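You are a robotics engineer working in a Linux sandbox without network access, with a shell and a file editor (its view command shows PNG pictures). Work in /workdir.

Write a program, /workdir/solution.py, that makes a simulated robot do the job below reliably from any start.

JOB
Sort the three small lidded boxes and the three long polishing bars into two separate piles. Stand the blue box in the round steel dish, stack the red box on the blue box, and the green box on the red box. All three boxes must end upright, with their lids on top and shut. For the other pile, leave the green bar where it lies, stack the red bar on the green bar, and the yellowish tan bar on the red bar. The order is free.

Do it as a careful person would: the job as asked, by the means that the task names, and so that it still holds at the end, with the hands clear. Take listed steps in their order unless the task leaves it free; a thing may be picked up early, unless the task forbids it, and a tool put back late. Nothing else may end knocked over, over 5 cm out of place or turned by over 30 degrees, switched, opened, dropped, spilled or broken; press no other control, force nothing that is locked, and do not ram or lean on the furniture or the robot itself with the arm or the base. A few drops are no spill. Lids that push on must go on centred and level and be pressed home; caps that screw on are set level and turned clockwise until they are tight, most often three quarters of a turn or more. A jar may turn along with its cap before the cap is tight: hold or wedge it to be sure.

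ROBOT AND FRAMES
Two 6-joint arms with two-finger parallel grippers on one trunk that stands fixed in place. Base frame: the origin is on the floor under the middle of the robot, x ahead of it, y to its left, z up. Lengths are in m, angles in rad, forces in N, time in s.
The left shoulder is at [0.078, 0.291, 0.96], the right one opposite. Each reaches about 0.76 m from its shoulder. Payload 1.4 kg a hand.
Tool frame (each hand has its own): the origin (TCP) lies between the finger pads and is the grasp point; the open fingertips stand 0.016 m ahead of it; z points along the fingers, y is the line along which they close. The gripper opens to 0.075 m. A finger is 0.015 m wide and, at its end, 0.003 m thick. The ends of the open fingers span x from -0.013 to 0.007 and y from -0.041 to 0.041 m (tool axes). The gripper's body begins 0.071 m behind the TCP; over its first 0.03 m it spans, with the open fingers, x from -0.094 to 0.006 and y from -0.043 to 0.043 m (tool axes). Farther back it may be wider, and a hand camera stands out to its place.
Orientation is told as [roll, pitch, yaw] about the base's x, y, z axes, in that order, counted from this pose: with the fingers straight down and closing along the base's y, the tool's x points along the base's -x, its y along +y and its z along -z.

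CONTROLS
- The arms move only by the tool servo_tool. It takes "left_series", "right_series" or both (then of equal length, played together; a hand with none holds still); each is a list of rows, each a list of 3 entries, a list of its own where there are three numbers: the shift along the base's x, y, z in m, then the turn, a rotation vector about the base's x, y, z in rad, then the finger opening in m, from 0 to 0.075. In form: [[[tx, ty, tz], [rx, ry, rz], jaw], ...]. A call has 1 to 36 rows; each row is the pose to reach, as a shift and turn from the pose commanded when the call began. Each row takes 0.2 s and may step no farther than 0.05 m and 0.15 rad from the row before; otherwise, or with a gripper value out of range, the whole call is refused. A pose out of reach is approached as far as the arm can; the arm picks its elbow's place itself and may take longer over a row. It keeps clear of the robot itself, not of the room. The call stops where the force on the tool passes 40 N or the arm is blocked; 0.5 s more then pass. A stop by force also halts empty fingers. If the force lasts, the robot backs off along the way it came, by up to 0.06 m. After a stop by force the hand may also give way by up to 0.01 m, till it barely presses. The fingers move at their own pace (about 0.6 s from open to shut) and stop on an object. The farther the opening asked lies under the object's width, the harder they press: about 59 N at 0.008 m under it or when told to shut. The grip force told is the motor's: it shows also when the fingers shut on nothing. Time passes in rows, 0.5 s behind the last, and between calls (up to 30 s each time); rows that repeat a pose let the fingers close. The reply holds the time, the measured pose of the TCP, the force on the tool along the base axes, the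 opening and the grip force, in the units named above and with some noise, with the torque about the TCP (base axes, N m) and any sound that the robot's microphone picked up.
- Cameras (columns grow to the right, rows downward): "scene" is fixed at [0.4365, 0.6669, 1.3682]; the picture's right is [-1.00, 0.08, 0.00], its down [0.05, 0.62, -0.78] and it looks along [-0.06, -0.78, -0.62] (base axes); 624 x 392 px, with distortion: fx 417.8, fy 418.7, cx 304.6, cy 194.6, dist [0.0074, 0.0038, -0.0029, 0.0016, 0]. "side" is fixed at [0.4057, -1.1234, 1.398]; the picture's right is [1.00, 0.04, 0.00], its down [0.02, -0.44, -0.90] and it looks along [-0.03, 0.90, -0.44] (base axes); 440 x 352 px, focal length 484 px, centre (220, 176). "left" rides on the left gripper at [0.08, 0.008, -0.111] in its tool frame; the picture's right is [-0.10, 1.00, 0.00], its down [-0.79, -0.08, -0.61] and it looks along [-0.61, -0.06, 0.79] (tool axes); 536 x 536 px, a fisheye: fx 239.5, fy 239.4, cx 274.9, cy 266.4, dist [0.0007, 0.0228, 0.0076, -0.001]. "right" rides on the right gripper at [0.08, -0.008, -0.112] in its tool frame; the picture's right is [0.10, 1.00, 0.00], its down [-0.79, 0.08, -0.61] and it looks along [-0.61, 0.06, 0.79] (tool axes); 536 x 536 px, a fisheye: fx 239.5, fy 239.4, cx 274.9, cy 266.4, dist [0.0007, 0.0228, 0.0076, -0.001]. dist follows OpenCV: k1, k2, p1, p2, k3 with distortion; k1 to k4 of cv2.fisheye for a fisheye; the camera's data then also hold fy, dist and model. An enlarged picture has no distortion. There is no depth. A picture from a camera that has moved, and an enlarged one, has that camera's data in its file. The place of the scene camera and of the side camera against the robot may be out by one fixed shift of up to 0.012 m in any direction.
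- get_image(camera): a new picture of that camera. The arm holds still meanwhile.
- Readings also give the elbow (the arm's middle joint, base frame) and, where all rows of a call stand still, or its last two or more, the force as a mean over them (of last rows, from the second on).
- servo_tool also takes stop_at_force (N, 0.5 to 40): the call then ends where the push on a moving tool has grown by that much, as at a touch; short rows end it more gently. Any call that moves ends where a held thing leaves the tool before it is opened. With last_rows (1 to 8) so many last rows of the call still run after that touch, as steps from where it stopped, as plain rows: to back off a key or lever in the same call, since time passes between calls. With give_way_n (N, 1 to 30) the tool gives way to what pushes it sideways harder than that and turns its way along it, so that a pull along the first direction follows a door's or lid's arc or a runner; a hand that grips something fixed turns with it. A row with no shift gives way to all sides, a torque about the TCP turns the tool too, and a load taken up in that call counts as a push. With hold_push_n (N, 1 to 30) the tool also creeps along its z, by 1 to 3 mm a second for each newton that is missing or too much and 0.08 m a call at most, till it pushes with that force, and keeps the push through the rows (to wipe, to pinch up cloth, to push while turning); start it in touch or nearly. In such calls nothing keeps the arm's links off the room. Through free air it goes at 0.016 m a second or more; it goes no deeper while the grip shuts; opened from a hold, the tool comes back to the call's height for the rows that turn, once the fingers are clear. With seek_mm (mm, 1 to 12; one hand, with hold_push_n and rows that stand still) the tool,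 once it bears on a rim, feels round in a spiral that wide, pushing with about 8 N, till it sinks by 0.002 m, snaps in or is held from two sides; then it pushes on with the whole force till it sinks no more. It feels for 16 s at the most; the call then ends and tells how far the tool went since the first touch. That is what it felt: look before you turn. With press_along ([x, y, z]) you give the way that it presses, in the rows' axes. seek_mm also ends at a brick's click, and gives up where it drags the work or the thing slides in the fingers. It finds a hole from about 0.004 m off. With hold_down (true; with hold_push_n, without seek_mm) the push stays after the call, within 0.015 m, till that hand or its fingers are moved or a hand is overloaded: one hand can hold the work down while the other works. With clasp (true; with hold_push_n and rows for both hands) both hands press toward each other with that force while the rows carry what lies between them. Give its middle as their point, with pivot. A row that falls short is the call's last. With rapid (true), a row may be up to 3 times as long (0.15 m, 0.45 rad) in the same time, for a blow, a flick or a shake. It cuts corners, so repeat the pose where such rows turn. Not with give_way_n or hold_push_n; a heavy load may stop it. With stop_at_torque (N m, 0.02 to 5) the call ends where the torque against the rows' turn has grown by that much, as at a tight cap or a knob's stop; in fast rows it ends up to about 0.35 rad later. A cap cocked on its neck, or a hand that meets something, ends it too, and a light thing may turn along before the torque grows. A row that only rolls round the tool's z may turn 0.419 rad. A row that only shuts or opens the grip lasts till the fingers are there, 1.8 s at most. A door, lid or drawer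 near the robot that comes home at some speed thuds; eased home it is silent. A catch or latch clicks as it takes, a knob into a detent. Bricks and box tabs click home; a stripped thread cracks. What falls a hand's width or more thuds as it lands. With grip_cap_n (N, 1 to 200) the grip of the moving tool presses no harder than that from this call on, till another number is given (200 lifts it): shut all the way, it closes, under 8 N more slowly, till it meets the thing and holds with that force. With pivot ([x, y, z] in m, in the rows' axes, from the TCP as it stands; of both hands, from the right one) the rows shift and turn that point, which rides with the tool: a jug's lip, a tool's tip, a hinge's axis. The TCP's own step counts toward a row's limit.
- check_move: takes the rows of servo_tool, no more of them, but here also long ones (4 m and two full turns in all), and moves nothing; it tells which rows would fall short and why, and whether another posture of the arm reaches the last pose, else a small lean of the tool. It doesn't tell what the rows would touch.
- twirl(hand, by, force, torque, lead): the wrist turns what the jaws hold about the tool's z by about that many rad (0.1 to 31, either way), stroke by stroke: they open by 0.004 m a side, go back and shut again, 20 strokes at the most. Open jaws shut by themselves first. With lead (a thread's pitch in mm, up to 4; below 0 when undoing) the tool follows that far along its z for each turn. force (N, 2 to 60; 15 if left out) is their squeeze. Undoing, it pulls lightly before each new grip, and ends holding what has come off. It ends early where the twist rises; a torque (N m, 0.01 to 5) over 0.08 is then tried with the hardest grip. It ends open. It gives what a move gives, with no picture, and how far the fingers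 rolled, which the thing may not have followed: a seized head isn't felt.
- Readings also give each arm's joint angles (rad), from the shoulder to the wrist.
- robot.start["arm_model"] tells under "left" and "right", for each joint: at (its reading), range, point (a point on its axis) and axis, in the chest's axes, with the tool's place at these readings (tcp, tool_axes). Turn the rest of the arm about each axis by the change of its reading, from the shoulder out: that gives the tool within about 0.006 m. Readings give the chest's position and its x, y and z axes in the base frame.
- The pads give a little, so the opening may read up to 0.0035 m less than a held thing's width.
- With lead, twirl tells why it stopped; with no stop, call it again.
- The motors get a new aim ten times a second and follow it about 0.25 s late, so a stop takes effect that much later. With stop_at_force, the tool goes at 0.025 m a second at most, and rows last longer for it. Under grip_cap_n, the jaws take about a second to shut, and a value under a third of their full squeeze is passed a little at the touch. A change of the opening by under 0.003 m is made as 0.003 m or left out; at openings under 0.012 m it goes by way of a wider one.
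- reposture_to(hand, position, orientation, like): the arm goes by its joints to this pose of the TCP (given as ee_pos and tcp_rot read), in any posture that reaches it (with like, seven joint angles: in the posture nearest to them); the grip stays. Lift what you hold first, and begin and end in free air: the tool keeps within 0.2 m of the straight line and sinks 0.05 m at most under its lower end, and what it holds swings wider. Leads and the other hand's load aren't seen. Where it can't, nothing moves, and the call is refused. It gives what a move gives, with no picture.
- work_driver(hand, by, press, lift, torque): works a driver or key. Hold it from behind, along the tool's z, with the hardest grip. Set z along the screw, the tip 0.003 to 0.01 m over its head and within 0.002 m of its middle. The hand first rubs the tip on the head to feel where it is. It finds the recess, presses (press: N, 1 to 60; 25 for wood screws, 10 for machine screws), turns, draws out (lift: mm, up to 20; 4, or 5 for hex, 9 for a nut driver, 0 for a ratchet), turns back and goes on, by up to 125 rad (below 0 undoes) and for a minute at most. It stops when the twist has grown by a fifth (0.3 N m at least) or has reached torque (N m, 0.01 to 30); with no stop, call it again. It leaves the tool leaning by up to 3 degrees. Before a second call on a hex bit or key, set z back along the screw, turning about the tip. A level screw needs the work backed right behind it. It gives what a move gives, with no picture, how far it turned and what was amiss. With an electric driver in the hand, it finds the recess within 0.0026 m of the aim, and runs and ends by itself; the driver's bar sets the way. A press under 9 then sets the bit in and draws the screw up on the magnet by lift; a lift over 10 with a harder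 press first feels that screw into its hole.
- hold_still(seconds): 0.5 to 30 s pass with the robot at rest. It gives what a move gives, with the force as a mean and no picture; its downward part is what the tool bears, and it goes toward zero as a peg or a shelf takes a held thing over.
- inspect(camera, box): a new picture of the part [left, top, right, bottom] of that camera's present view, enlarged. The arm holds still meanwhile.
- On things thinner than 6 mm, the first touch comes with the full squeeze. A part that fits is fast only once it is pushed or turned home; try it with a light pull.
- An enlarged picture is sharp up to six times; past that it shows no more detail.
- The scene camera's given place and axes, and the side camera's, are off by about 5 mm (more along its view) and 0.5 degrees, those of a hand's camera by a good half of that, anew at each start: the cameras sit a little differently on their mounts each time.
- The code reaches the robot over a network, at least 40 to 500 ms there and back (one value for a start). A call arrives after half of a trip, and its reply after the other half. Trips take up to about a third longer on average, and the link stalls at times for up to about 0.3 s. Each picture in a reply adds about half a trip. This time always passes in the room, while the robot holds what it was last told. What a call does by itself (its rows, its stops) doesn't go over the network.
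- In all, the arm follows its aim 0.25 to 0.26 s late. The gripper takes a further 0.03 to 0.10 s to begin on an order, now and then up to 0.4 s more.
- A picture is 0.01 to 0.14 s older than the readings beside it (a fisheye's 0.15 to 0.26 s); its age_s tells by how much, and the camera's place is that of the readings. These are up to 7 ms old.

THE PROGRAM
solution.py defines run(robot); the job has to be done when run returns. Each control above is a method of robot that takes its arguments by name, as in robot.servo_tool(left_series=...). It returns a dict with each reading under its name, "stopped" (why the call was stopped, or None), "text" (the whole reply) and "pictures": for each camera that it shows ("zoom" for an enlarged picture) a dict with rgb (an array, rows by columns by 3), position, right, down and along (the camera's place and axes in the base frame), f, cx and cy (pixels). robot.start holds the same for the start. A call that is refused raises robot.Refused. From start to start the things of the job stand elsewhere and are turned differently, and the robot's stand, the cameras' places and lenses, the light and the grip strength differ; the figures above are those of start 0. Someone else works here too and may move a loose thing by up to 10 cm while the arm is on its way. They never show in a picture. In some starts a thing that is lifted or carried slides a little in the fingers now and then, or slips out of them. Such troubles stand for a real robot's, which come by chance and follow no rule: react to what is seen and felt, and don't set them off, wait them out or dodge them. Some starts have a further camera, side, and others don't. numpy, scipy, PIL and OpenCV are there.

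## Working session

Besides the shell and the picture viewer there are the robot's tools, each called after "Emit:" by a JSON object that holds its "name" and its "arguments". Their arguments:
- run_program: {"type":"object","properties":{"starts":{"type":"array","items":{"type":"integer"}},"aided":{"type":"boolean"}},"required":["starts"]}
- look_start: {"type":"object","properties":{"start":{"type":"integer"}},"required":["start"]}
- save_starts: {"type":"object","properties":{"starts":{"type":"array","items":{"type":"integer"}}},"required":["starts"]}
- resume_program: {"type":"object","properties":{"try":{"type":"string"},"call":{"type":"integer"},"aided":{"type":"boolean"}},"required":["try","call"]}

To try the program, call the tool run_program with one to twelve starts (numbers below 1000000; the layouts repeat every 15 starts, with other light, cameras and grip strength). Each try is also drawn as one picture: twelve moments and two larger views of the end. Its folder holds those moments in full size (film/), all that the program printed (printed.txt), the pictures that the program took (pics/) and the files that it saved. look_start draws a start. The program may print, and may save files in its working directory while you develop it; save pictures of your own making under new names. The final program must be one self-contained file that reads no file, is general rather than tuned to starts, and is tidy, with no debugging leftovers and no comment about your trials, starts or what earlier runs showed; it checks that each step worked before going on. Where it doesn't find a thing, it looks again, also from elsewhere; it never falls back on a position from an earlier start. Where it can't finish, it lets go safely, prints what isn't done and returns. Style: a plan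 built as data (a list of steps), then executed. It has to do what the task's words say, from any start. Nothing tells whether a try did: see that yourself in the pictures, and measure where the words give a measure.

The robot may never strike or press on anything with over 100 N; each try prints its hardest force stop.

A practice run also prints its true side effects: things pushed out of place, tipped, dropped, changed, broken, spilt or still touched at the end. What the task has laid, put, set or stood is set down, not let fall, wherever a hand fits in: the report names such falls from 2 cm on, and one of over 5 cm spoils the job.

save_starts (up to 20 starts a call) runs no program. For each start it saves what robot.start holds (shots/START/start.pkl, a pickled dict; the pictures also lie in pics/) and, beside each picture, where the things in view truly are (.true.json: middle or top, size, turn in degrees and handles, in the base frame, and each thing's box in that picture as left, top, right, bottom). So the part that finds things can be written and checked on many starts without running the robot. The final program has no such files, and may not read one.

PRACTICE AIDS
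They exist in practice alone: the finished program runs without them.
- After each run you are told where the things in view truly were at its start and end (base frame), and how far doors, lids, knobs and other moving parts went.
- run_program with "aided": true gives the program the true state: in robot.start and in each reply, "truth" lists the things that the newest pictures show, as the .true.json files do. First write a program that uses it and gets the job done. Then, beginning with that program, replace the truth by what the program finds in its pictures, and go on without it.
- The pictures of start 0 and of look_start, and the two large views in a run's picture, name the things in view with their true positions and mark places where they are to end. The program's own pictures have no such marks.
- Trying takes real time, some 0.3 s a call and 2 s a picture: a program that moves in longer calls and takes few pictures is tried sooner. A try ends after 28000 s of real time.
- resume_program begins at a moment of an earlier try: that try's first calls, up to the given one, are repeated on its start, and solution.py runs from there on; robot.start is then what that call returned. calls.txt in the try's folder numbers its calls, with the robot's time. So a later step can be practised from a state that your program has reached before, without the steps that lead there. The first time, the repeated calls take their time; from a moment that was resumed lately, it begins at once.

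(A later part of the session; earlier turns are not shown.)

```bash
cd /workdir; cat src/d_job.py
```

```text
# ---------------------------------------------------------------- finding things in pictures

WORK_AREA = (0.18, 0.74, -0.54, 0.52)      # least and greatest x and y of the bench within reach


def edge_map(thing):
    return "bright" if thing.shape is DISH else thing.colour


def around(place, reach):
    x, y = place[:2, 3]
    return x - reach, x + reach, y - reach, y + reach


def candidates(view, thing, area):
    """Where the picture shows a thing like this one standing at its level: (score, fitted pose, level pose), best first."""
    shape = thing.shape
    rotations = [turn(a * UP) for a in np.arange(0, shape.period, 0.2)]
    found = []
    for _, guess in search(view, thing.colour, shape.cloud, rotations, thing.level, area, 0.008 if shape is DISH else 0.005)[:5]:
        seen = fit(view, edge_map(thing), shape.cloud, guess, [0.01, 0.01, 0.005, 0.03, 0.03, 0.2])
        filled = match(view, view.likeness(thing.colour), *(p[None] for p in probes(view, apply(seen.pose, shape.cloud))))[0]
        filled = ramp(filled, 0.05, 0.4) if shape is DISH else filled
        found.append((filled * seen.quality * ramp(seen.share, 0.1, 0.4), seen.pose, guess))
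    return sorted(found, key=lambda item: -item[0])


def clasp_evidence(view, box):
    """Above 0 if the box's brass shows on its x sides or is missing on its y sides, below 0 the other way round."""
    patch = np.stack(np.meshgrid(0.028, np.linspace(-0.005, 0.005, 9), np.linspace(-0.008, 0.01, 37)), -1)[:, 0]
    evidence = 0.0
    for quarter in range(4):
        side = box.pose @ pose(rotation=turn(quarter * np.pi / 2 * UP))
        facing = unit(view.origin - apply(side, patch[4, 18])) @ side[:3, 0]
        brass = view.sample(view.likeness("brass"), apply(side, patch))
        if facing > 0.15 and np.isfinite(brass).all():
            evidence += (-1) ** quarter * (3.0 if brass.mean() > 0.05 else -facing)
    return evidence


# ---------------------------------------------------------------- the job

THINGS = [("dish", "steel", DISH), ("blue box", "blue", BOX), ("red box", "red", BOX), ("green box", "green", BOX),
          ("green bar", "green", BAR), ("red bar", "red", BAR), ("tan bar", "yellow", BAR)]

PLAN = [
    {"stack": "red bar", "on": "green bar"},
    {"stack": "tan bar", "on": "red bar"},
    {"stack": "blue box", "on": "dish"},
    {"stack": "red box", "on": "blue box"},
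    {"stack": "green box", "on": "red box"},
]
STACKED = {step["stack"] for step in PLAN}

FIRST_SLACK = (0.01, 0.01, 0.01, 0.06, 0.06, 0.15)     # how far, in m and rad, a thing may be from where it is first guessed
TRIES = 8              # for each step
GRIP = 0.007           # the fingers are told to close this much farther than a thing is wide
PLAY = 0.012           # and to open this much wider to let it go


class Trouble(Exception):
    """A step did not go as planned."""


@dataclass
class Load:
    thing: Thing
    hold: np.ndarray       # the tool's pose in the thing's frame
    first_hold: np.ndarray
    taken_at: np.ndarray   # the tool's pose when it gripped
    taken_from: Thing


class Job:
    def __init__(self, robot):
        self.robot = robot
        self.arms = [Arm(robot, "left"), Arm(robot, "right")]
        self.arm = None        # the one that is at work; the other is parked
        self.load = None
        self.first_places = []     # where the things were found; the bench is bare there once they are gone
        self.things = {name: Thing(name, colour, shape) for name, colour, shape in THINGS}

    @property
    def standing(self):
        return [t for t in self.things.values() if t.pose is not None and not (self.load and t is self.load.thing)]

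    def bears(self, thing):
        return any(other.on is thing for other in self.standing)

    def place(self, thing, seen):
        """Takes a new pose for a thing; a pile that it is known to stand well on is shifted along."""
        shift = (seen - thing.pose)[:2, 3] * thing.centred
        for other in self.standing:
            if other is not thing and other.lowest is thing.lowest:
                other.pose = pose([*shift, 0]) @ other.pose
        thing.put(seen)

    def forget(self, thing):
        for other in self.things.values():
            if other.on is thing:
                self.forget(other)
        thing.pose, thing.on, thing.clasp = None, None, 0.0
        thing.centred, thing.measured, thing.doubtful = False, False, True

    # ---- seeing

    def overviews(self):
        """Pictures of the bench: from the fixed cameras with the arms parked, then from the hands at several places."""
        self.use(None)
        corners = np.array(list(itertools.product(WORK_AREA[:2], WORK_AREA[2:], (BENCH_Z, BENCH_Z + 0.05))))
        for camera in ("scene", "side"):
            whole = self.robot.start["pictures"].get(camera)
            if whole is not None:
                picture = self.robot.inspect(camera=camera, box=View(whole).frame(corners, 0))["pictures"]["zoom"]
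                yield View(picture, colour_cast(whole))
        for y in (0.3, 0.1, -0.1, -0.3):
            self.look_down_on(pose((0.5, y, BENCH_Z + 0.12)))
            yield self.whole_view()

    def survey(self):
        """Finds roughly where the things stand that are not known."""
        for view in self.overviews():
            for thing in self.things.values():
                if thing.pose is None:
                    alike = [other.pose for other in self.standing if other.colour == thing.colour]
                    found = [(score * 0.6 ** sum(apart(place, p) < 0.04 for p in thing.missed_at), place)
                             for score, _, place in candidates(view, thing, WORK_AREA) if all(apart(place, p) > 0.04 for p in alike)]
                    score, place = max(found, key=lambda item: item[0], default=(0, None))
                    dev_log("survey", thing.name, [(round(f[0], 2), f[1][:2, 3].round(3)) for f in found[:3]])  #DEV
                    if score > 0.2:
                        thing.pose = place
                        self.first_places.append(place)
            if len(self.standing) == len(self.things):
                break

    def load_cloud(self):
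        return apply(self.arm.tool @ np.linalg.inv(self.load.hold), self.load.thing.shape.cloud)

    def whole_view(self):
        view = self.arm.look()
        self.arm.hide_in(view)
        if self.load:
            view.hide(self.load_cloud())
        return view

    def locate(self, thing):
        """Searches the hand's whole picture for the thing, measures it, and brings its neighbours up to date."""
        view = self.whole_view()
        found = candidates(view, thing, around(thing.pose, 0.16))
        dev_log("locate", thing.name, [(round(f[0], 2), f[1][:2, 3].round(3)) for f in found[:3]])  #DEV
        guesses = [seen for score, seen, _ in found[:2] if score > 0.2] + [thing.pose]
        if not any(self.measure(thing, guess) for guess in guesses):
            return False
        self.arm.posed(view)
        for other in self.standing:
            if other is not thing and not self.bears(other) and apart(other.pose, thing.pose) < 0.2:
                found = candidates(view, other, around(other.pose, 0.03 if other.on else 0.08))
                dev_log("  neighbour", other.name, [(round(f[0], 2), f[1][:2, 3].round(3)) for f in found[:2]])  #DEV
                if found and found[0][0] > (0.45 if apart(found[0][1], other.pose) < 0.025 else 0.7):
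                    self.place(other, found[0][1])
        return True

    def measure(self, thing, guess, slack=None):
        """Fits a standing thing to an enlarged picture, and corrects the hand's pose by it.

        With slack, it has just been measured: it is then taken to stay where it is if too little of it shows."""
        arm, cloud = self.arm, apply(guess, thing.shape.cloud)
        view = arm.look(np.r_[cloud, self.load_cloud()] if self.load else cloud)
        if self.load:
            self.watch_load(view)
            view.hide(self.load_cloud())
        arm.hide_in(view, cloud)
        eye = pose(view.origin)
        for other in self.standing:
            if other.shape is not DISH and apart(other.pose, guess) > 0.04 and 0.03 < apart(other.pose, eye) < apart(guess, eye):
                view.hide(other.cloud, 0.004)
        seen = fit(view, edge_map(thing), thing.shape.cloud, guess, slack or FIRST_SLACK)
        if not slack:
            seen = fit(view, edge_map(thing), thing.shape.cloud, levelled(seen.pose), FIRST_SLACK)
        if seen.share < 0.25:
            dev_log("measure hidden", thing.name, seen.share)  #DEV
            return bool(slack)
        base = self.base_of(thing, seen.pose)
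        level = replace(thing, on=base).level
        on_steel = DISH in (thing.shape, base and base.shape)
        if seen.quality < (0.5 if on_steel else 0.65) or seen.pose[2, 2] < np.cos(0.17) or abs(arm.sag + level - seen.pose[2, 3]) > 0.022:
            dev_log("measure failed", thing.name, seen.quality, seen.share, seen.pose[2, 2], seen.pose[2, 3] - level)  #DEV
            return False
        thing.on, thing.centred = base, thing.centred and base is thing.on
        thing.measured, thing.doubtful = True, False
        self.place(thing, arm.true_up(seen.pose, level))
        if base and not thing.centred:
            thing.centred = bool(np.all(base.offset(thing.pose) < np.minimum(0.45 * base.shape.half[:2], 0.016)))
            dev_log("placed", thing.name, (base.offset(thing.pose) * 1000).round(1))  #DEV
        if thing.shape is BOX:
            thing.clasp += clasp_evidence(arm.posed(view), thing)
        dev_measure(arm, thing, seen.quality, seen.share)  #DEV
        return True

    def base_of(self, thing, seen):
        """What a thing that is seen at this pose stands on: None for the bench."""
        if thing.shape is DISH:
            return None
        bases = [other for other in self.standing if other is not thing and np.all(other.offset(seen) < other.shape.half[:2])]
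        if not any(base.shape is DISH for base in bases):
            bases += [None] + ([thing.on] if thing.on and thing.on.shape is not DISH else [])
        return min(bases, key=lambda base: abs(replace(thing, on=base).level - seen[2, 3]) - 0.01 * (base is thing.on))

    def watch_load(self, view=None):
        """Checks by the fingers and by a picture that the load is still held well, and notes how."""
        arm, load, thing = self.arm, self.load, self.load.thing
        if not self.gripping():
            raise Trouble(f"the {thing.name} is not between the fingers")
        view = view or arm.look(self.load_cloud())
        guess = arm.tool @ np.linalg.inv(load.hold)
        seen = fit(view, thing.colour, thing.shape.cloud, guess, [0.005, 0.005, 0.005, 0.1, 0.1, 0.1])
        ends = min(seen.good[end].sum() / max(end.sum(), 1) for end in np.outer([1, -1], seen.outward @ view.axes[1]) > 0.7)
        dev_hold(self, arm, guess, seen.pose, seen.quality, ends)  #DEV
        hold = np.linalg.inv(seen.pose) @ arm.tool
        shift, twist = difference(load.first_hold, hold)
        shift, twist = np.hypot(shift[0], shift[2]), np.linalg.norm(twist)
        astray = seen.quality < 0.55 or (thing.shape is BOX and ends < 0.4) or shift > 0.011 or twist > 0.25
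        thing.slid |= astray or shift > 0.003 or twist > 0.05
        if astray:
            raise Trouble(f"the {thing.name} slid in the fingers")
        load.hold = hold

    def gripping(self):
        return -0.0045 < self.arm.width - 2 * self.load.thing.shape.half[1] < 0.01

    # ---- moving

    def go(self, goal, speed=0.008, tolerance=0.0015):
        """Moves straight to a pose."""
        self.checked(self.arm.settle(goal, speed, tolerance))

    def checked(self, stopped):
        if stopped:
            raise Trouble(f"the arm was stopped: {stopped}")

    def travel(self, goal, watch=True):
        """Goes up as little as will do, over to the goal and down to it, looking at the load on the way."""
        arm = self.arm
        start, points = arm.tool, np.concatenate([*hand_parts(arm.opening), HAND_CAMERA])
        if self.load:
            hanging = self.load_cloud()[::5] - (0.012 if watch else 0.035) * UP
            points = np.r_[points, apply(np.linalg.inv(start), hanging)]
        best = (-np.inf, None)
        for height in np.arange(min(start[2, 3], goal[2, 3]), 1.08, 0.01):
            path = arm.arc(*(raised(end, max(height - end[2, 3], 0)) for end in (start, goal)), 25)
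            merit = min(headroom(path, points, self.standing) - 0.02, 0) + 0.1 * min(arm.margin(path[1:-1]).min(), 0)
            if merit > best[0]:
                best = (merit, path)
            if merit >= 0:
                break
        path = best[1]
        dev_log("travel", arm.name, goal[:3, 3].round(3), "merit %.3f cruise %.3f" % (best[0], path[12][2, 3]))  #DEV
        watch = watch and self.load
        legs = np.array_split(path[1:], int(apart(start, goal) / 0.09) + 1 if watch else 1)
        if path[0][2, 3] > start[2, 3] + 0.005:
            legs.insert(0, line(start, path[0], 8)[1:])
        for leg in legs:
            self.checked(arm.follow(leg, 0.018 if self.load else 0.025))
            if watch and leg is not legs[-1]:
                self.watch_load()
        self.go(goal, 0.012, 0.006)

    def use(self, wanted):
        """Parks all arms but this one."""
        for self.arm in self.arms:
            if self.arm is not wanted and apart(self.arm.tool, self.arm.parking()) > 0.03:
                self.travel(self.arm.parking())
        self.arm = wanted

    def get_ready(self):
        """Parks both arms, and finds out there how each camera sits on its hand."""
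        self.use(None)
        for self.arm in self.arms:
            for swing in (0.3, 0.6, 0.0):
                if self.arm.find_camera():
                    break
                self.go(self.arm.parking(swing), 0.02, 0.01)

    def look_down_on(self, place, heading=0.0):
        """Brings the nearer hand over a place."""
        self.use(min(self.arms, key=lambda arm: apart(pose(arm.kinematics.foot), place) - 0.05 * (arm is self.arm)))
        radial = place[:3, 3] - self.arm.kinematics.foot
        rotation = turn((np.arctan2(radial[1], radial[0]) + heading) * UP) @ turn([0, -0.35, 0]) @ FINGERS_DOWN
        self.arm.opening = 0.075
        self.travel(self.arm.within_reach(pose(place[:3, 3] + 0.1 * UP, rotation)))

    def visit(self, thing):
        """Measures a thing from above, from several sides if need be."""
        thing.measured = False
        for heading in (0.0, 0.7, -0.7):
            self.look_down_on(thing.pose, heading)
            if self.locate(thing):
                return
        thing.missed_at.append(thing.pose)
        if thing.on:
            thing.on.measured = False
        self.forget(thing)
        raise Trouble(f"the {thing.name} is not where it was taken to be")

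    def find_here(self, thing):
        """Measures a thing from where the hand is."""
        if not self.locate(thing):
            thing.measured, thing.doubtful = False, True
            raise Trouble(f"the {thing.name} could not be made out")

    # ---- taking and setting down

    def choose(self, thing, support):
        options = grasps(self.arms, thing, support, self.standing)
        if not options:
            raise Trouble(f"no hand can take the {thing.name} to the {support.name}")

        def effort(grasp):
            twist = difference(grasp.arm.tool, thing.pose @ grasp.hold)[1]
            return grasp.cost + (0.1 * np.linalg.norm(twist) if grasp.arm is self.arm else 0.4)
        return min(options, key=effort)

    def close_in(self, thing, goal, slack):
        """Moves to a pose that depends on where the thing is, and looks again until the two agree."""
        for _ in range(3):
            self.go(goal())
            touched = self.arm.touching
            if touched:
                self.checked(self.arm.move(raised(self.arm.tool, 0.002)))
            if not self.measure(thing, thing.pose, slack):
                raise Trouble(f"lost sight of the {thing.name}")
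            shift, twist = difference(self.arm.tool, goal())
            dev_log("  off", (shift * 1000).round(1), np.degrees(twist).round(1))  #DEV
            if touched or (np.linalg.norm(shift) < 0.003 and np.linalg.norm(twist) < 0.06):
                break
        if np.linalg.norm(shift) > 0.009:
            raise Trouble(f"the hand does not come to rest at the {thing.name}")

    def take(self, thing, support):
        """Picks a thing up in such a way that it can be set on this support."""
        grasp = self.choose(thing, support)
        for _ in range(4):
            self.use(grasp.arm)
            self.arm.opening = grasp.opening
            self.travel(self.arm.within_reach(raised(thing.pose @ grasp.hold, LOOKOUT)))
            self.find_here(thing)
            grasp = self.choose(thing, support)
            shift, twist = difference(self.arm.tool, self.arm.within_reach(raised(thing.pose @ grasp.hold, LOOKOUT)))
            dev_log("grasp", grasp.arm.name, "pitch %.0f cost %.2f clasp %.2f" % (np.degrees(np.arccos(-grasp.hold[2, 2])), grasp.cost, thing.clasp), shift.round(3), twist.round(2))  #DEV
            if grasp.arm is self.arm and np.linalg.norm(shift) < 0.05 and np.linalg.norm(twist) < 0.5:
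                break
        else:
            raise Trouble(f"found no steady way to take the {thing.name}")
        arm, hover = self.arm, 2 * thing.shape.half[2] + 0.007
        arm.opening = grasp.opening
        self.go(arm.within_reach(raised(thing.pose @ grasp.hold, hover + 0.02)), 0.015, 0.02)
        for height in (hover, 0.0):
            self.close_in(thing, lambda: raised(thing.pose @ grasp.hold, height), (0.005, 0.005, 0.005, 0.02, 0.02, 0.05))
        hold = np.linalg.inv(thing.pose) @ arm.tool
        self.load = Load(thing, hold, hold, arm.tool, thing.on)
        thing.on, thing.centred = None, False
        arm.set_opening(2 * thing.shape.half[1] - GRIP)
        self.go(raised(arm.tool, 0.02), 0.006, 0.02)
        self.watch_load()

    def aim(self, support):
        """The pose in which the load, as it is now held, is to stand on the support."""
        thing = self.load.thing
        place, cost = best_goal(self.arm, self.load.hold, 2 * thing.shape.half[1] + PLAY, thing, support, self.standing)
        if not np.isfinite(cost):
            raise Trouble(f"the {thing.name} cannot be set on the {support.name} as it is held")
        return place

    def set_down(self, support):
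        """Stands the load on the middle of a thing, and checks that it stays there."""
        arm, load, thing, rim = self.arm, self.load, self.load.thing, support.shape.rim

        def goal(height):
            return raised(support.pose @ relative @ load.hold, height)
        for _ in range(3):
            before = support.pose
            relative = np.linalg.inv(before) @ self.aim(support)
            lookout = goal(rim + 0.038)
            if support.shape is not DISH:
                lookout = pose(0.045 * lookout[:3, 1] * np.sign((arm.tool - lookout)[:3, 3] @ lookout[:3, 1])) @ lookout
            self.travel(arm.within_reach(lookout))
            self.find_here(support)
            if support.name in STACKED and not support.centred:
                raise Trouble(f"the {support.name} has been moved")
            shift, twist = map(np.linalg.norm, difference(before, support.pose))
            if shift < 0.02 and twist < 0.15 and arm.margin([goal(rim + 0.012)]) > 0:
                break
        self.go(arm.within_reach(goal(rim + 0.03)), 0.012, 0.02)
        self.close_in(support, lambda: goal(rim + 0.012), (0.003, 0.003, 0.001, 0.005, 0.005, 0.02))
        self.lower(goal(0))
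        thing.pose, thing.on = support.pose @ relative, support
        self.let_go()
        if thing.shape is BOX and thing.slid:
            self.press_lid(thing, goal(0))
        if not self.measure(thing, thing.pose):
            self.find_here(thing)

    def set_aside(self, spot):
        """Stands the load on a free spot of the bench."""
        self.travel(self.arm.within_reach(raised(self.aim(spot) @ self.load.hold, 0.04)))
        self.watch_load()
        self.load.thing.pose = self.aim(spot)
        end = self.load.thing.pose @ self.load.hold
        self.go(raised(end, 0.02), tolerance=0.003)
        self.lower(end)
        self.let_go()

    def lower(self, end):
        """Goes down to a pose and on, until the hand or its load bears on something."""
        aim = raised(end, -0.004)
        for _ in range(6):
            self.checked(self.arm.move(aim, 0.004))
            dev_touch(self, self.arm, end, (aim - end)[2, 3])  #DEV
            if self.arm.tool[2, 3] > aim[2, 3] + 0.002:
                return
            aim = raised(self.arm.tool, -0.004)
        raise Trouble("the hand met nothing where it went down")

    def let_go(self, play=PLAY):
        self.arm.set_opening(2 * self.load.thing.shape.half[1] + play)
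        self.load = None
        self.draw_back(0.065)

    def draw_back(self, height):
        """Raises the hand, half way between straight up and backward along its fingers."""
        way = UP - self.arm.tool[:3, 2]
        self.go(pose(height * way / way[2]) @ self.arm.tool, 0.008, 0.02)

    def press_lid(self, box, held_at):
        """Presses lightly on the lid of a box that was let go at this pose of the hand."""
        end = raised(held_at, box.shape.seat - TIP_GAP)
        self.arm.set_opening(0.02)
        self.go(self.arm.within_reach(raised(end, 0.018)), tolerance=0.003)
        self.lower(raised(end, -0.003))
        self.draw_back(0.035)
        self.arm.set_opening(0.075)
        box.slid = False

    def put_back(self):
        """Sets the load down where it was taken from, however it hangs in the fingers."""
        load, thing = self.load, self.load.thing
        if apart(self.arm.tool, load.taken_at) > 0.01:
            self.travel(self.arm.within_reach(raised(load.taken_at, 0.06)), watch=False)
            self.go(raised(load.taken_at, 0.05), 0.008, 0.003)
        self.checked(self.arm.move(raised(load.taken_at, 0.002), 0.004))
        thing.on = load.taken_from
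        self.let_go(0.02)

    def free_hand(self):
        """Puts back what the hand still holds after a step went wrong; what it has lost will be looked for again."""
        for _ in range(2):
            if self.load and self.gripping():
                self.attempt("Putting it back", self.put_back)
        if self.load:
            lost, self.load = self.load.thing, None
            self.forget(lost)
            for thing in self.standing:
                thing.measured = False
            self.arm.set_opening(0.075)

    # ---- the steps

    def attempt(self, title, action, *things):
        """Does something, and tells whether it went well."""
        try:
            action(*things)
        except (Trouble, self.robot.Refused) as trouble:
            print(f"{title}: {trouble}.")
            dev_log("TROUBLE", trouble)  #DEV
            return False
        return True

    def stack(self, thing, support):
        if thing.pose is None or support.pose is None:
            self.survey()
        for one in (thing, support):
            if one.pose is None:
                raise Trouble(f"the {one.name} is nowhere to be seen")
        if thing.doubtful:
            self.visit(thing)
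        if not support.measured and not self.bears(support):
            self.visit(support)
        if (thing.on is support and thing.centred) or (support.name in STACKED and not support.centred):
            return
        if least_cost(self.arms, thing, support, self.standing) > REGRASP_COST:
            if not thing.measured:
                self.visit(thing)
            spot = way_round(self.arms, thing, support, self.standing, self.first_places + [thing.pose])
            if spot:
                dev_log("way round", spot.pose[:2, 3].round(3), np.degrees(spot.yaw).round())  #DEV
                self.take(thing, spot)
                self.set_aside(spot)
        self.take(thing, support)
        self.set_down(support)

    def check_piles(self):
        """Looks for the top of each pile with a fixed camera, and from close by where that leaves a doubt."""
        view = next(self.overviews())
        for thing in self.standing:
            if thing.centred and not self.bears(thing):
                found = candidates(view, thing, around(thing.pose, 0.05))
                dev_log("check", thing.name, [(round(f[0], 2), ((f[1] - thing.pose)[:3, 3] * 1000).round()) for f in found[:2]])  #DEV
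                if not any(score > 0.5 and apart(seen, thing.pose) < 0.03 for score, seen, _ in found):
                    self.visit(thing)


@dataclass
class Step:
    thing: Thing
    support: Thing
    tries: int = 0

    @property
    def done(self):
        return self.thing.on is self.support and self.thing.centred


def next_step(steps):
    """Of the steps whose support is ready, the first that has been tried least."""
    unplaced = [step.thing for step in steps if not step.done]
    due = [step for step in steps if not step.done and step.support not in unplaced and step.tries < TRIES]
    return min(due, key=lambda step: step.tries, default=None)


def run(robot):
    dev_start(robot)  #DEV
    job = Job(robot)
    steps = [Step(job.things[step["stack"]], job.things[step["on"]]) for step in PLAN]
    job.attempt("Getting ready", job.get_ready)
    while next_step(steps):
        step = next_step(steps)
        step.tries += 1
        if not job.attempt(f"Stacking the {step.thing.name}", job.stack, step.thing, step.support):
            job.attempt("Freeing the hand", job.free_hand)
        if not next_step(steps):
            job.attempt("Checking the piles", job.check_piles)
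    job.attempt("Parking", job.use, None)
    for step in steps:
        if not step.done:
            print(f"Not done: the {step.thing.name} is not known to stand well on the {step.support.name}.")
    dev_end()  #DEV
```

```bash
cd /workdir; cat src/a_vision.py
```

```text
import itertools
from dataclasses import dataclass, field, replace

import cv2
import numpy as np
from scipy.spatial.transform import Rotation

BENCH_Z = 0.76
UP = np.array([0.0, 0.0, 1.0])


def unit(v):
    return v / np.linalg.norm(v, axis=-1, keepdims=True)


def turn(vector):
    return Rotation.from_rotvec(vector).as_matrix()


def turn_of(matrix):
    return Rotation.from_matrix(matrix).as_rotvec()


def pose(position=(0, 0, 0), rotation=np.eye(3)):
    matrix = np.eye(4)
    matrix[:3, :3], matrix[:3, 3] = rotation, position
    return matrix


def apply(matrix, points):
    return points @ matrix[:3, :3].T + matrix[:3, 3]


def ramp(value, low, high):
    return np.clip((value - low) / (high - low), 0.0, 1.0)


def rounded_block(half, radius, count=400):
    k = np.arange(count) + 0.5
    z, angle = 1 - 2 * k / count, k * np.pi * (3 - np.sqrt(5))
    ways = np.c_[np.sqrt(1 - z * z) * np.cos(angle), np.sqrt(1 - z * z) * np.sin(angle), z]
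    return np.sign(ways) * (np.array(half) - radius) + radius * ways


def circle(radius, z, count=72):
    angle = np.linspace(0, 2 * np.pi, count, endpoint=False)
    return np.c_[radius * np.cos(angle), radius * np.sin(angle), np.full(count, z)]


class View:
    def __init__(self, picture, cast=(0.0, 0.0)):
        self.picture = picture
        self.origin = np.array(picture["position"], float)
        self.axes = np.array([picture["right"], picture["down"], picture["along"]], float)
        self.rgb = cv2.GaussianBlur(picture["rgb"].astype(np.float32), (0, 0), 0.7) + 5
        self.cast = cast
        self.maps = {}
        self.hidden = np.zeros(self.rgb.shape[:2], np.uint8)

    def project(self, points):
        pic = self.picture
        x, y, z = np.moveaxis((points - self.origin) @ self.axes.T, -1, 0)
        k = pic.get("dist")
        if pic.get("model") == "fisheye":
            r = np.hypot(x, y) + 1e-9
            a = np.arctan2(r, z)
            scale = np.where(a < 1.1, a * np.polyval([*k[::-1], 1], a * a), 9 * a) / r
            x, y = x * scale, y * scale
        else:
            x, y = x / np.maximum(z, 1e-3), y / np.maximum(z, 1e-3)
            if k is not None:
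                q = np.minimum(x * x + y * y, 2.0)
                scale = np.polyval([k[4], k[1], k[0], 1], q)
                x, y = (x * scale + 2 * k[2] * x * y + k[3] * (q + 2 * x * x),
                        y * scale + 2 * k[3] * x * y + k[2] * (q + 2 * y * y))
        pixels = np.stack([pic["f"] * x + pic["cx"], pic.get("fy", pic["f"]) * y + pic["cy"]], -1)
        return np.clip(pixels - 0.5, -5000, 5000)

    def chroma(self):
        red, green, blue = np.moveaxis(np.log(self.rgb), -1, 0)
        return red - green - self.cast[0], blue - green - self.cast[1], green

    def likeness(self, colour):
        if colour not in self.maps:
            u, v, light = self.chroma()
            w = 0.87 * u + v
            if colour == "red":
                m = ramp(w, 0.05, 0.4) * ramp(u - v, 0.1, 0.3)
            elif colour == "blue":
                m = ramp(w, 0.02, 0.15) * ramp(v - u, -0.15, 0.2)
            elif colour == "green":
                m = ramp(-w, 0.08, 0.4) * ramp(-u - 0.2 * v, -0.05, 0.15)
            elif colour in ("yellow", "brass"):
                m = ramp(-w, 0.04, 0.24) * ramp(u, -0.12, -0.02) * ramp(-v, 0.12, 0.25)
                m = m * ramp(light, 3.6, 4.1) if colour == "yellow" else m
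            elif colour == "steel":
                m = ramp(light, np.log(60), np.log(130)) * ramp(0.45 - np.abs(u - v), 0, 0.2) * ramp(0.2 - np.abs(w), 0, 0.1)
            elif colour == "bright":
                m = light
            self.maps[colour] = m.astype(np.float32)
        return np.where(self.hidden > 0, np.float32(np.nan), self.maps[colour])

    def sample(self, image, points):
        pixels = self.project(points).astype(np.float32)
        flat = pixels.reshape(-1, pixels.shape[-2], 2)
        values = cv2.remap(image, flat, None, cv2.INTER_LINEAR, borderValue=(np.nan,) * 4)
        return values.reshape(pixels.shape[:-1] + image.shape[2:])

    def outline(self, cloud, count):
        middle = cloud.mean(0)
        along = unit(middle - self.origin)
        first = unit(np.cross(along, self.axes[1] + 0.01))
        rays = cloud - self.origin
        flat = np.c_[rays @ first, rays @ np.cross(along, first)] / (rays @ along)[:, None]
        loop = cv2.convexHull(flat.astype(np.float32), returnPoints=False).ravel()
        loop = np.r_[loop, loop[0]]
        run = np.r_[0, np.cumsum(np.linalg.norm(np.diff(flat[loop], axis=0), axis=1))]
        at = (np.arange(count) + 0.5) / count * run[-1]
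        piece = np.searchsorted(run, at) - 1
        a, b = cloud[loop[piece]], cloud[loop[piece + 1]]
        points = a + (b - a) * ((at - run[piece]) / np.diff(run)[piece])[:, None]
        outward = unit(np.cross(b - a, points - self.origin))
        return points, outward * np.sign(np.sum(outward * (points - middle), 1))[:, None]

    def hide(self, cloud, margin=0.002):
        points, outward = self.outline(cloud, 60)
        cv2.fillPoly(self.hidden, [self.project(points + margin * outward).round().astype(np.int32)], 1)

    def frame(self, cloud, margin=0.02):
        """The square of the picture that holds these points."""
        points, outward = self.outline(cloud, 40)
        pixels = self.project(points + margin * outward)
        middle, half = (pixels.min(0) + pixels.max(0)) / 2, max(np.ptp(pixels, axis=0).max() / 2, 20)
        size = np.array(self.rgb.shape[1::-1])
        return [int(v) for v in (*np.clip(middle - half, 0, size - 40), *np.clip(middle + half, 40, size))]

    def pixel_size(self, point):
        return np.linalg.norm(point - self.origin) / self.picture["f"]


def colour_cast(picture):
    """The tint of camera and light, told from the wood of the bench top."""
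    view = View(picture)
    spots = np.stack(np.meshgrid(np.arange(0.38, 0.62, 0.01), np.arange(-0.35, 0.35, 0.01), BENCH_Z), -1)[:, :, 0]
    red, blue = (view.sample(channel, spots) for channel in view.chroma()[:2])
    wood = red - blue > np.nanpercentile(red - blue, 35)
    return np.median(red[wood]) - 0.21, np.median(blue[wood]) + 0.17


def probes(view, cloud):
    points, outward = view.outline(cloud, 32)
    middle = cloud.mean(0)
    gap = max(0.003, 1.5 * view.pixel_size(middle))
    inner = np.r_[points - gap * outward, (points[::2] + middle) / 2]
    return inner, points + (gap + 0.002) * outward


def match(view, image, inner, outer):
    """Inside minus outside."""
    a, b = view.sample(image, inner), view.sample(image, outer)
    seen_a, seen_b = np.isfinite(a).sum(-1), np.isfinite(b).sum(-1)
    return np.nansum(a, -1) / (seen_a + 0.1 * (a.shape[-1] - seen_a) + 1) - np.nansum(b, -1) / (seen_b + 1)


def search(view, colour, cloud, rotations, z, area, cell=0.005):
    image = view.likeness(colour)
    xs, ys = np.arange(area[0], area[1], cell), np.arange(area[2], area[3], cell)
    grid = np.stack([*np.meshgrid(xs, ys), np.full((len(ys), len(xs)), z)], -1)
    mask = cv2.blur(np.nan_to_num(view.sample(np.nan_to_num(image, nan=1), grid)), (4, 4)) > 0.45
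    tile = (np.arange(len(ys))[:, None] // 24) * 1000 + np.arange(len(xs)) // 24
    found = []
    for key in np.unique(tile[mask]):
        spots = grid[mask & (tile == key)]
        middle = spots.mean(0)
        best = (-1, None)
        for rotation in rotations:
            inner, outer = probes(view, cloud @ rotation.T + middle)
            shift = (spots - middle)[:, None]
            score = match(view, image, inner + shift, outer + shift)
            if score.max() > best[0]:
                best = (score.max(), pose(spots[score.argmax()], rotation))
        found.append(best)
    return sorted(found, key=lambda item: -item[0])


@dataclass
class Fit:
    """A pose found by fitting an outline, and how each stretch of that outline fared."""
    pose: np.ndarray
    outward: np.ndarray
    seen: np.ndarray       # in the picture and not hidden
    good: np.ndarray       # lying on an edge

    @property
    def quality(self):
        return self.good.sum() / max(self.seen.sum(), 1)

    @property
    def share(self):
        return self.seen.mean()


def fit(view, colour, cloud, guess, slack, reach=0.008):
    image = view.likeness(colour)
    pixel = view.pixel_size(guess[:3, 3])
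    frame = np.kron(np.eye(2), guess[:3, :3])
    prior = frame @ np.diag(1 / np.square(slack)) @ frame.T
    now = guess.copy()
    for span in np.geomspace(max(reach, 4 * pixel), max(0.0015, 3 * pixel), 8):
        points, outward = view.outline(apply(now, cloud), 120)
        step = span / 12
        offsets = np.arange(-16, 17) * step
        profile = view.sample(image, points[:, None] + offsets[:, None] * outward[:, None])
        window = np.lib.stride_tricks.sliding_window_view(profile, 9, axis=1)
        drop = np.nan_to_num(window @ (np.array([1, 2, 3, 3, 0, -3, -3, -2, -1]) / 9))
        peak = (drop * (1 - 0.4 * (offsets[4:-4] / span) ** 2))[:, 1:-1].argmax(1) + 1
        before, top, after = (drop[np.arange(len(peak)), peak + k] for k in (-1, 0, 1))
        error = offsets[peak + 4] + step * np.clip((before - after) / (2 * (before + after - 2 * top) - 1e-6), -1, 1)
        seen = np.isfinite(profile[:, 8:-8]).all(1)
        weight = seen * ramp(top, 0.1, 0.4)
        jacobian = np.c_[outward, np.cross(points - now[:3, 3], outward)]
        offset = np.r_[now[:3, 3] - guess[:3, 3], turn_of(now[:3, :3] @ guess[:3, :3].T)]
        change = np.zeros(6)
        for _ in range(4):
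            w = weight / (1 + ((error - jacobian @ change) / (span / 3)) ** 2) ** 2 / max(2 * pixel, 0.001) ** 2
            change = np.linalg.solve(jacobian.T * w @ jacobian + prior, jacobian.T @ (w * error) - prior @ offset)
        now = pose(now[:3, 3] + change[:3], turn(change[3:]) @ now[:3, :3])
    rest = error - jacobian @ change
    good = (weight > 0.3) & (np.abs(rest) < max(0.0008, 1.2 * pixel))
    dev_fit(view, colour, cloud, guess, slack, now, points, outward, error, good, seen, rest)  #DEV
    return Fit(now, outward, seen, good)
```

```bash
cd /workdir; cat src/b_kin.py
```

```text
# ---------------------------------------------------------------- the arm and the hand

FINGERS_DOWN = np.diag([-1.0, 1.0, -1.0])


class Kinematics:
    """Closed-form joint angles of one arm, from the model that the robot gives of it."""

    def __init__(self, model, chest):
        points, axes = np.array(model["point"]) + chest, np.array(model["axis"])
        tool = np.array(model["tool_axes"]).T
        self.foot = points[0]
        self.limits = np.delete(model["range"], 2, 0)
        wrist = points[6] + axes[6] * ((points[5] - points[6]) @ axes[6])
        self.wrist_in_tool = tool.T @ (wrist - np.array(model["tcp"]) - chest)
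        radial = np.cross(axes[1], UP)
        shoulder, elbow, knuckle, centre = ((p - self.foot) @ radial + 1j * p[2] for p in (*points[[1, 3, 4]], wrist))
        self.shoulder, self.upper, self.fore = shoulder, abs(elbow - shoulder), abs(knuckle - elbow)
        self.signs = np.sign([axes[0][2], 1, 1, 1, axes[5] @ radial, axes[6] @ tool[:, 2]])
        self.wrist_link = self.signs[4] * (knuckle - centre) / (axes[5] @ radial + 1j * axes[5][2])
        at_start = self._angles(pose(np.array(model["tcp"]) + chest, tool)[None])[0][0]
        self.rest, self.rest_tool = np.delete(model["at"], 2), pose(np.array(model["tcp"]) + chest, tool)
        self.hinges = list(zip(np.delete(points, 2, 0), unit(np.delete(axes, 2, 0))))
        self.zero = self.rest - self.signs * at_start

    def tool_at(self, joints):
        result = np.eye(4)
        for (point, axis), angle in zip(self.hinges, joints - self.rest):
            rotation = turn(axis * angle)
            result = result @ pose(point - rotation @ point, rotation)
        return result @ self.rest_tool

    def _angles(self, poses):
        x_tool, z_tool = poses[:, :3, 0], poses[:, :3, 2]
        wrist = poses[:, :3, 3] + poses[:, :3, :3] @ self.wrist_in_tool
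        plan = (wrist[:, 0] - self.foot[0]) + 1j * (wrist[:, 1] - self.foot[1])
        radial = unit(np.c_[plan.real, plan.imag, np.zeros(len(plan))])
        across = np.cross(UP, radial)
        axis = unit(np.cross(z_tool, across))
        heading = np.sum(axis * radial, 1) + 1j * axis[:, 2]
        span = np.abs(plan) + 1j * wrist[:, 2] + self.wrist_link * heading - self.shoulder
        length = np.abs(span)
        rise = np.arccos(np.clip((length ** 2 + self.upper ** 2 - self.fore ** 2) / (2 * length * self.upper), -1, 1))
        upper = np.angle(span) + rise
        fore = np.angle(span - self.upper * np.exp(1j * upper))
        roll = np.arctan2(np.sum(np.cross(x_tool, axis) * z_tool, 1), -np.sum(x_tool * axis, 1))
        sway = np.arcsin(np.clip(np.sum(z_tool * across, 1), -1, 1))
        angles = np.c_[np.angle(plan), -upper, upper - fore, fore - np.angle(heading), sway, roll]
        return angles, self.upper + self.fore - length

    def joints(self, poses):
        angles, spare = self._angles(poses)
        return self.zero + self.signs * angles, spare

    def margin(self, poses):
        """How far each pose is from the joints' ends and from full stretch, in rad; below 0 is out of reach."""
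        joints, spare = self.joints(poses)
        return np.minimum(np.minimum(joints - self.limits[:, 0], self.limits[:, 1] - joints).min(1), 8 * (spare - 0.01))


def lattice(lower, upper, spacing=0.009):
    """Points that fill the solid between two rectangles, each given as (x0, x1, y0, y1, z)."""
    points = []
    for t in np.linspace(0, 1, int(abs(upper[4] - lower[4]) / spacing) + 2):
        x0, x1, y0, y1, z = np.array(lower) * (1 - t) + np.array(upper) * t
        xs, ys = (np.linspace(a, b, int(abs(b - a) / spacing) + 2) for a, b in ((x0, x1), (y0, y1)))
        points += [(x, y, z) for x in xs for y in ys]
    return np.array(points)


FINGER_TIP = lattice((-0.009, 0.007, 0, 0.0035, 0.016), (-0.047, 0.007, 0, 0.012, -0.029))
FINGER_ROOT = lattice((-0.047, 0.007, 0, 0.012, -0.029), (-0.094, 0.007, 0, 0.029, -0.062), 0.015)
HAND_BODY = lattice((-0.094, 0.007, -0.05, 0.05, -0.062), (-0.094, 0.007, -0.05, 0.05, -0.09), 0.02)
HAND_WRIST = lattice((-0.088, -0.013, -0.03, 0.03, -0.09), (-0.088, -0.013, -0.03, 0.03, -0.2), 0.03)
HAND_CAMERA = np.r_[lattice((0.07, 0.103, -0.021, 0.021, -0.102), (0.07, 0.103, -0.021, 0.021, -0.137), 0.018),
                    lattice((-0.013, 0.07, -0.011, 0.011, -0.112), (-0.013, 0.07, -0.011, 0.011, -0.126), 0.025)]


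def fingers(part, opening):
    return [(part + [0, opening / 2, 0]) * [1, side, 1] for side in (-1, 1)]


def hand_parts(opening):
    return [*fingers(FINGER_TIP, opening), *fingers(FINGER_ROOT, opening), HAND_BODY, HAND_WRIST]


def raised(matrix, height):
    return pose(height * UP) @ matrix


def levelled(matrix):
    """The pose with its tilt taken out."""
    rotation = turn(np.cross(matrix[:3, 2], UP)) @ matrix[:3, :3]
    return pose(matrix[:3, 3], turn(np.arctan2(rotation[1, 0], rotation[0, 0]) * UP))


def difference(a, b):
    """The shift and the turn that lead from pose a to pose b."""
    return b[:3, 3] - a[:3, 3], turn_of(b[:3, :3] @ a[:3, :3].T)


def apart(a, b):
    """The distance between two poses, seen from above."""
    return np.linalg.norm(a[:2, 3] - b[:2, 3])


def line(a, b, count):
    shift, twist = difference(a, b)
    return np.array([pose(a[:3, 3] + t * shift, turn(t * twist) @ a[:3, :3]) for t in np.linspace(0, 1, count)])


def wrapped(angle):
    return (angle + np.pi) % (2 * np.pi) - np.pi


class Arm:
    """One arm: where its hand truly is, how it is moved, and what its camera sees."""

    FRICTION = np.array([3.0, 13.0, 8.0, 6.0, 5.0, 4.0]) * 1e-3    # rad by which a joint usually trails its command

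    def __init__(self, robot, name):
        self.robot, self.name, self.reading = robot, name, robot.start
        self.kinematics = Kinematics(robot.start["arm_model"][name], np.array(robot.start["chest position"]))
        self.lean, self.sag = np.eye(3), 0.0      # what the pictures add to the read turn and height
        self.command = self.tool
        self.trail = np.array([-self.FRICTION, self.FRICTION])     # for each way of turning; learnt as the arm moves
        self.opening = 0.075
        picture = robot.start["pictures"][name]
        self.whole = View(picture)
        self.camera = np.linalg.inv(self.tool) @ pose(self.whole.origin, self.whole.axes.T)
        self.cast = colour_cast(picture)

    @property
    def tool(self):
        read = Rotation.from_euler("xyz", self.reading[self.name + "_tcp_rot"]).as_matrix() @ FINGERS_DOWN
        return pose(np.array(self.reading[self.name + "_ee_pos"]) + self.sag * UP, read @ self.lean)

    @property
    def width(self):
        return self.reading[self.name + "_gripper_width"]

    @property
    def touching(self):
        """Whether something pushes the hand up harder than the joints' friction can feign."""
        return self.reading[self.name + "_contact_force"][2] > 11

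    def as_read(self, poses):
        return raised(poses, -self.sag) @ pose(rotation=self.lean.T)

    def margin(self, poses):
        return self.kinematics.margin(self.as_read(np.asarray(poses)))

    def within_reach(self, goal):
        """The goal, or a pose near it that the arm reaches: drawn in, pushed out or leant along the arm."""
        radial = unit((goal[:3, 3] - self.kinematics.foot) * [1, 1, 0])
        changes = sorted(itertools.product(np.arange(-20, 7) * 0.01, np.arange(-4, 9) * 0.1), key=lambda c: abs(c[0]) + 0.15 * abs(c[1]))
        poses = np.array([pose(goal[:3, 3] + shift * radial, turn(lean * np.cross(radial, UP)) @ goal[:3, :3]) for shift, lean in changes])
        return poses[np.minimum(self.margin(poses), 0.02).argmax()]

    def parking(self, swing=0.0):
        """A pose beside the bench, out of the way and out of the cameras' view."""
        outward = np.sign(self.kinematics.foot[1]) * UP
        place = self.kinematics.foot + turn(1.3 * outward) @ [0.27, 0, 0]
        return pose([*place[:2], 0.97], turn((1.9 + swing) * outward) @ FINGERS_DOWN)

    def arc(self, start, end, count):
        """A path that swings round the shoulder and keeps the hand's tilt."""
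        ends = []
        for matrix in (start, end):
            radial = complex(*(matrix[:2, 3] - self.kinematics.foot[:2]))
            heading = np.arctan2(-matrix[0, 1], matrix[1, 1])
            tilt = turn_of(turn(-heading * UP) @ matrix[:3, :3] @ FINGERS_DOWN)
            ends.append(np.r_[abs(radial), np.angle(radial), matrix[2, 3], wrapped(heading - np.angle(radial)), tilt])
        return np.array([pose([*(self.kinematics.foot[:2] + r * np.array([np.cos(a), np.sin(a)])), z],
                              turn((a + heading) * UP) @ turn(tilt) @ FINGERS_DOWN)
                         for r, a, z, heading, *tilt in np.linspace(*ends, count)])

    def follow(self, path, speed):
        """Moves along a dense path at so many m a row. Returns why it stopped early, or None."""
        path = np.r_[self.tool[None], path]
        joints = self.kinematics.joints(self.as_read(path))[0]
        steps = np.maximum(np.linalg.norm(np.diff(path[:, :3, 3], axis=0), axis=1), np.abs(np.diff(joints, axis=0)).max(1) / 4)
        run = np.r_[0, np.cumsum(steps + 1e-9)]
        t = np.linspace(0, 1, int(np.ceil(1.4 * run[-1] / speed)) + 2)
        wanted = np.array([np.interp((0.2 * t + 0.8 * t * t * (3 - 2 * t)) * run[-1], run, q) for q in joints.T]).T
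        for first in range(1, len(wanted), 24):
            stopped = self._send(wanted[first:first + 24])
            if stopped:
                return stopped
        return None

    def _send(self, wanted):
        """Commands each joint ahead of where it is wanted, by as much as its friction holds it back."""
        start = at = self._joints()
        lag, poses = self._lag() * (not self.touching), [self.command]
        for q in wanted:
            lag = np.clip(lag + 8 * (q - at), np.minimum(self.trail[0], lag), np.maximum(self.trail[1], lag))
            command, at = self.kinematics.tool_at(q + lag), q
            shift, twist = map(np.linalg.norm, difference(poses[-1], command))
            poses += list(line(poses[-1], command, int(max(shift / 0.045, twist / 0.14)) + 2)[1:])
        poses = poses[:36]
        stopped = self._call([[*map(list, difference(poses[0], p)), self.opening] for p in poses[1:] + poses[-1:]])
        self.command = self.as_read(self.tool) if stopped else poses[-1]
        dev_sent(self, wanted)  #DEV
        if not (stopped or self.touching):
            way = np.array([[-1], [1]])
            steady = (way * (self._joints() - start) > 0.03) & (way * lag > 0)
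            self.trail += 0.25 * steady * (np.clip(self._lag(), self.trail - 0.01, self.trail + 0.01) - self.trail)
        return stopped

    def _lag(self):
        return np.clip(self.kinematics.joints(self.command[None])[0][0] - self._joints(), -0.04, 0.04)

    def _joints(self):
        return self.kinematics.joints(self.as_read(self.tool[None]))[0][0]

    def _call(self, rows):
        self.reading = self.robot.servo_tool(**{self.name + "_series": rows})
        dev_call(self, rows)  #DEV
        return self.reading["stopped"]

    def move(self, goal, speed=0.008):
        return self.follow(line(self.tool, goal, 8)[1:], speed)

    def settle(self, goal, speed=0.008, tolerance=0.0015):
        for _ in range(3):
            stopped = self.move(goal, speed)
            shift, twist = difference(self.tool, goal)
            if stopped or self.touching or (np.linalg.norm(shift) < tolerance and np.linalg.norm(twist) < 0.015):
                break
        return stopped

    def set_opening(self, opening):
        self.opening = float(np.clip(opening, 0, 0.075))
        self._call([[[0, 0, 0], [0, 0, 0], self.opening]] * 3)

    def true_up(self, seen, level):
        """Corrects the hand's tilt and height by a thing that was seen at this pose, but stands upright at this level."""
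        tool = self.tool
        tilt = turn(np.cross(seen[:3, 2], UP))
        place = tool[:3, 3] + tilt @ (seen[:3, 3] - tool[:3, 3])
        self.lean = self.lean @ turn(turn_of(tool[:3, :3].T @ tilt @ tool[:3, :3]))
        self.sag += level - place[2]
        return pose([*place[:2], level], levelled(seen)[:3, :3])

    def posed(self, view):
        """The view as taken from where the hand is now held to be."""
        camera = self.tool @ self.camera
        view.origin, view.axes = camera[:3, 3], camera[:3, :3].T
        return view

    def look(self, at=None):
        """The whole picture, or an enlarged one of these points."""
        if at is None:
            picture = self.robot.get_image(camera=self.name)["pictures"][self.name]
        else:
            picture = self.robot.inspect(camera=self.name, box=self.posed(self.whole).frame(at))["pictures"]["zoom"]
        return self.posed(View(picture, self.cast))

    def find_camera(self):
        """Corrects the camera's place on the hand by where its fingertips show against a light ground."""
        tips = np.array([[0.007, side * (self.width / 2 + 0.0002), 0.0098] for side in (-1, 1)])
        ys, zs = np.meshgrid(np.arange(-0.014, 0.014, 0.0002), np.arange(-0.018, 0.03, 0.0002))
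        patches = tips[:, None, None] + np.stack([0 * ys, ys, zs], -1)
        view = self.look(apply(self.tool, patches.reshape(-1, 3)[::97]))
        seen = []
        for patch in patches:
            light = np.nan_to_num(view.sample(view.rgb[..., 1], apply(self.tool, patch)), nan=255)
            dark = cv2.morphologyEx(np.uint8(light < np.percentile(light, [2, 80]).mean()), cv2.MORPH_OPEN, np.ones((5, 5), np.uint8))
            labels = cv2.connectedComponents(dark)[1]
            finger = labels == np.bincount(labels[0], dark[0]).argmax()
            row = np.flatnonzero(finger.any(1))[-1] - 10       # 2 mm behind its end
            if not 0.002 < np.ptp(patch[row, finger[row], 1]) < 0.0055:
                dev_log("camera not found", self.name)  #DEV
                return False
            seen.append(patch[row, finger[row]].mean(0))
        scale = np.linalg.norm(tips[1] - tips[0]) / np.linalg.norm(seen[1] - seen[0])
        dev_log("camera", self.name, np.round(np.array(seen) * 1000, 1).tolist(), ((tips.mean(0) - scale * (np.mean(seen, 0) - self.camera[:3, 3]) - self.camera[:3, 3]) * 1000).round(1))  #DEV
        self.camera[:3, 3] = tips.mean(0) - scale * (np.mean(seen, 0) - self.camera[:3, 3])
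        return True

    def hide_in(self, view, behind=None):
        """Masks the hand in its own picture, but not a finger that these points lie in front of."""
        reach = np.array([1.0, 1.0])
        if behind is not None:
            across = apply(np.linalg.inv(self.tool), behind)[:, 1]
            reach = np.array([-across.min(), across.max()])
        parts = [HAND_BODY, HAND_WRIST]
        for part in (FINGER_TIP, FINGER_ROOT):
            parts += [finger for finger, out in zip(fingers(part, self.width), reach) if out > self.width / 2 + 0.004]
        for part in parts:
            view.hide(apply(self.tool, part), 0.003)
```

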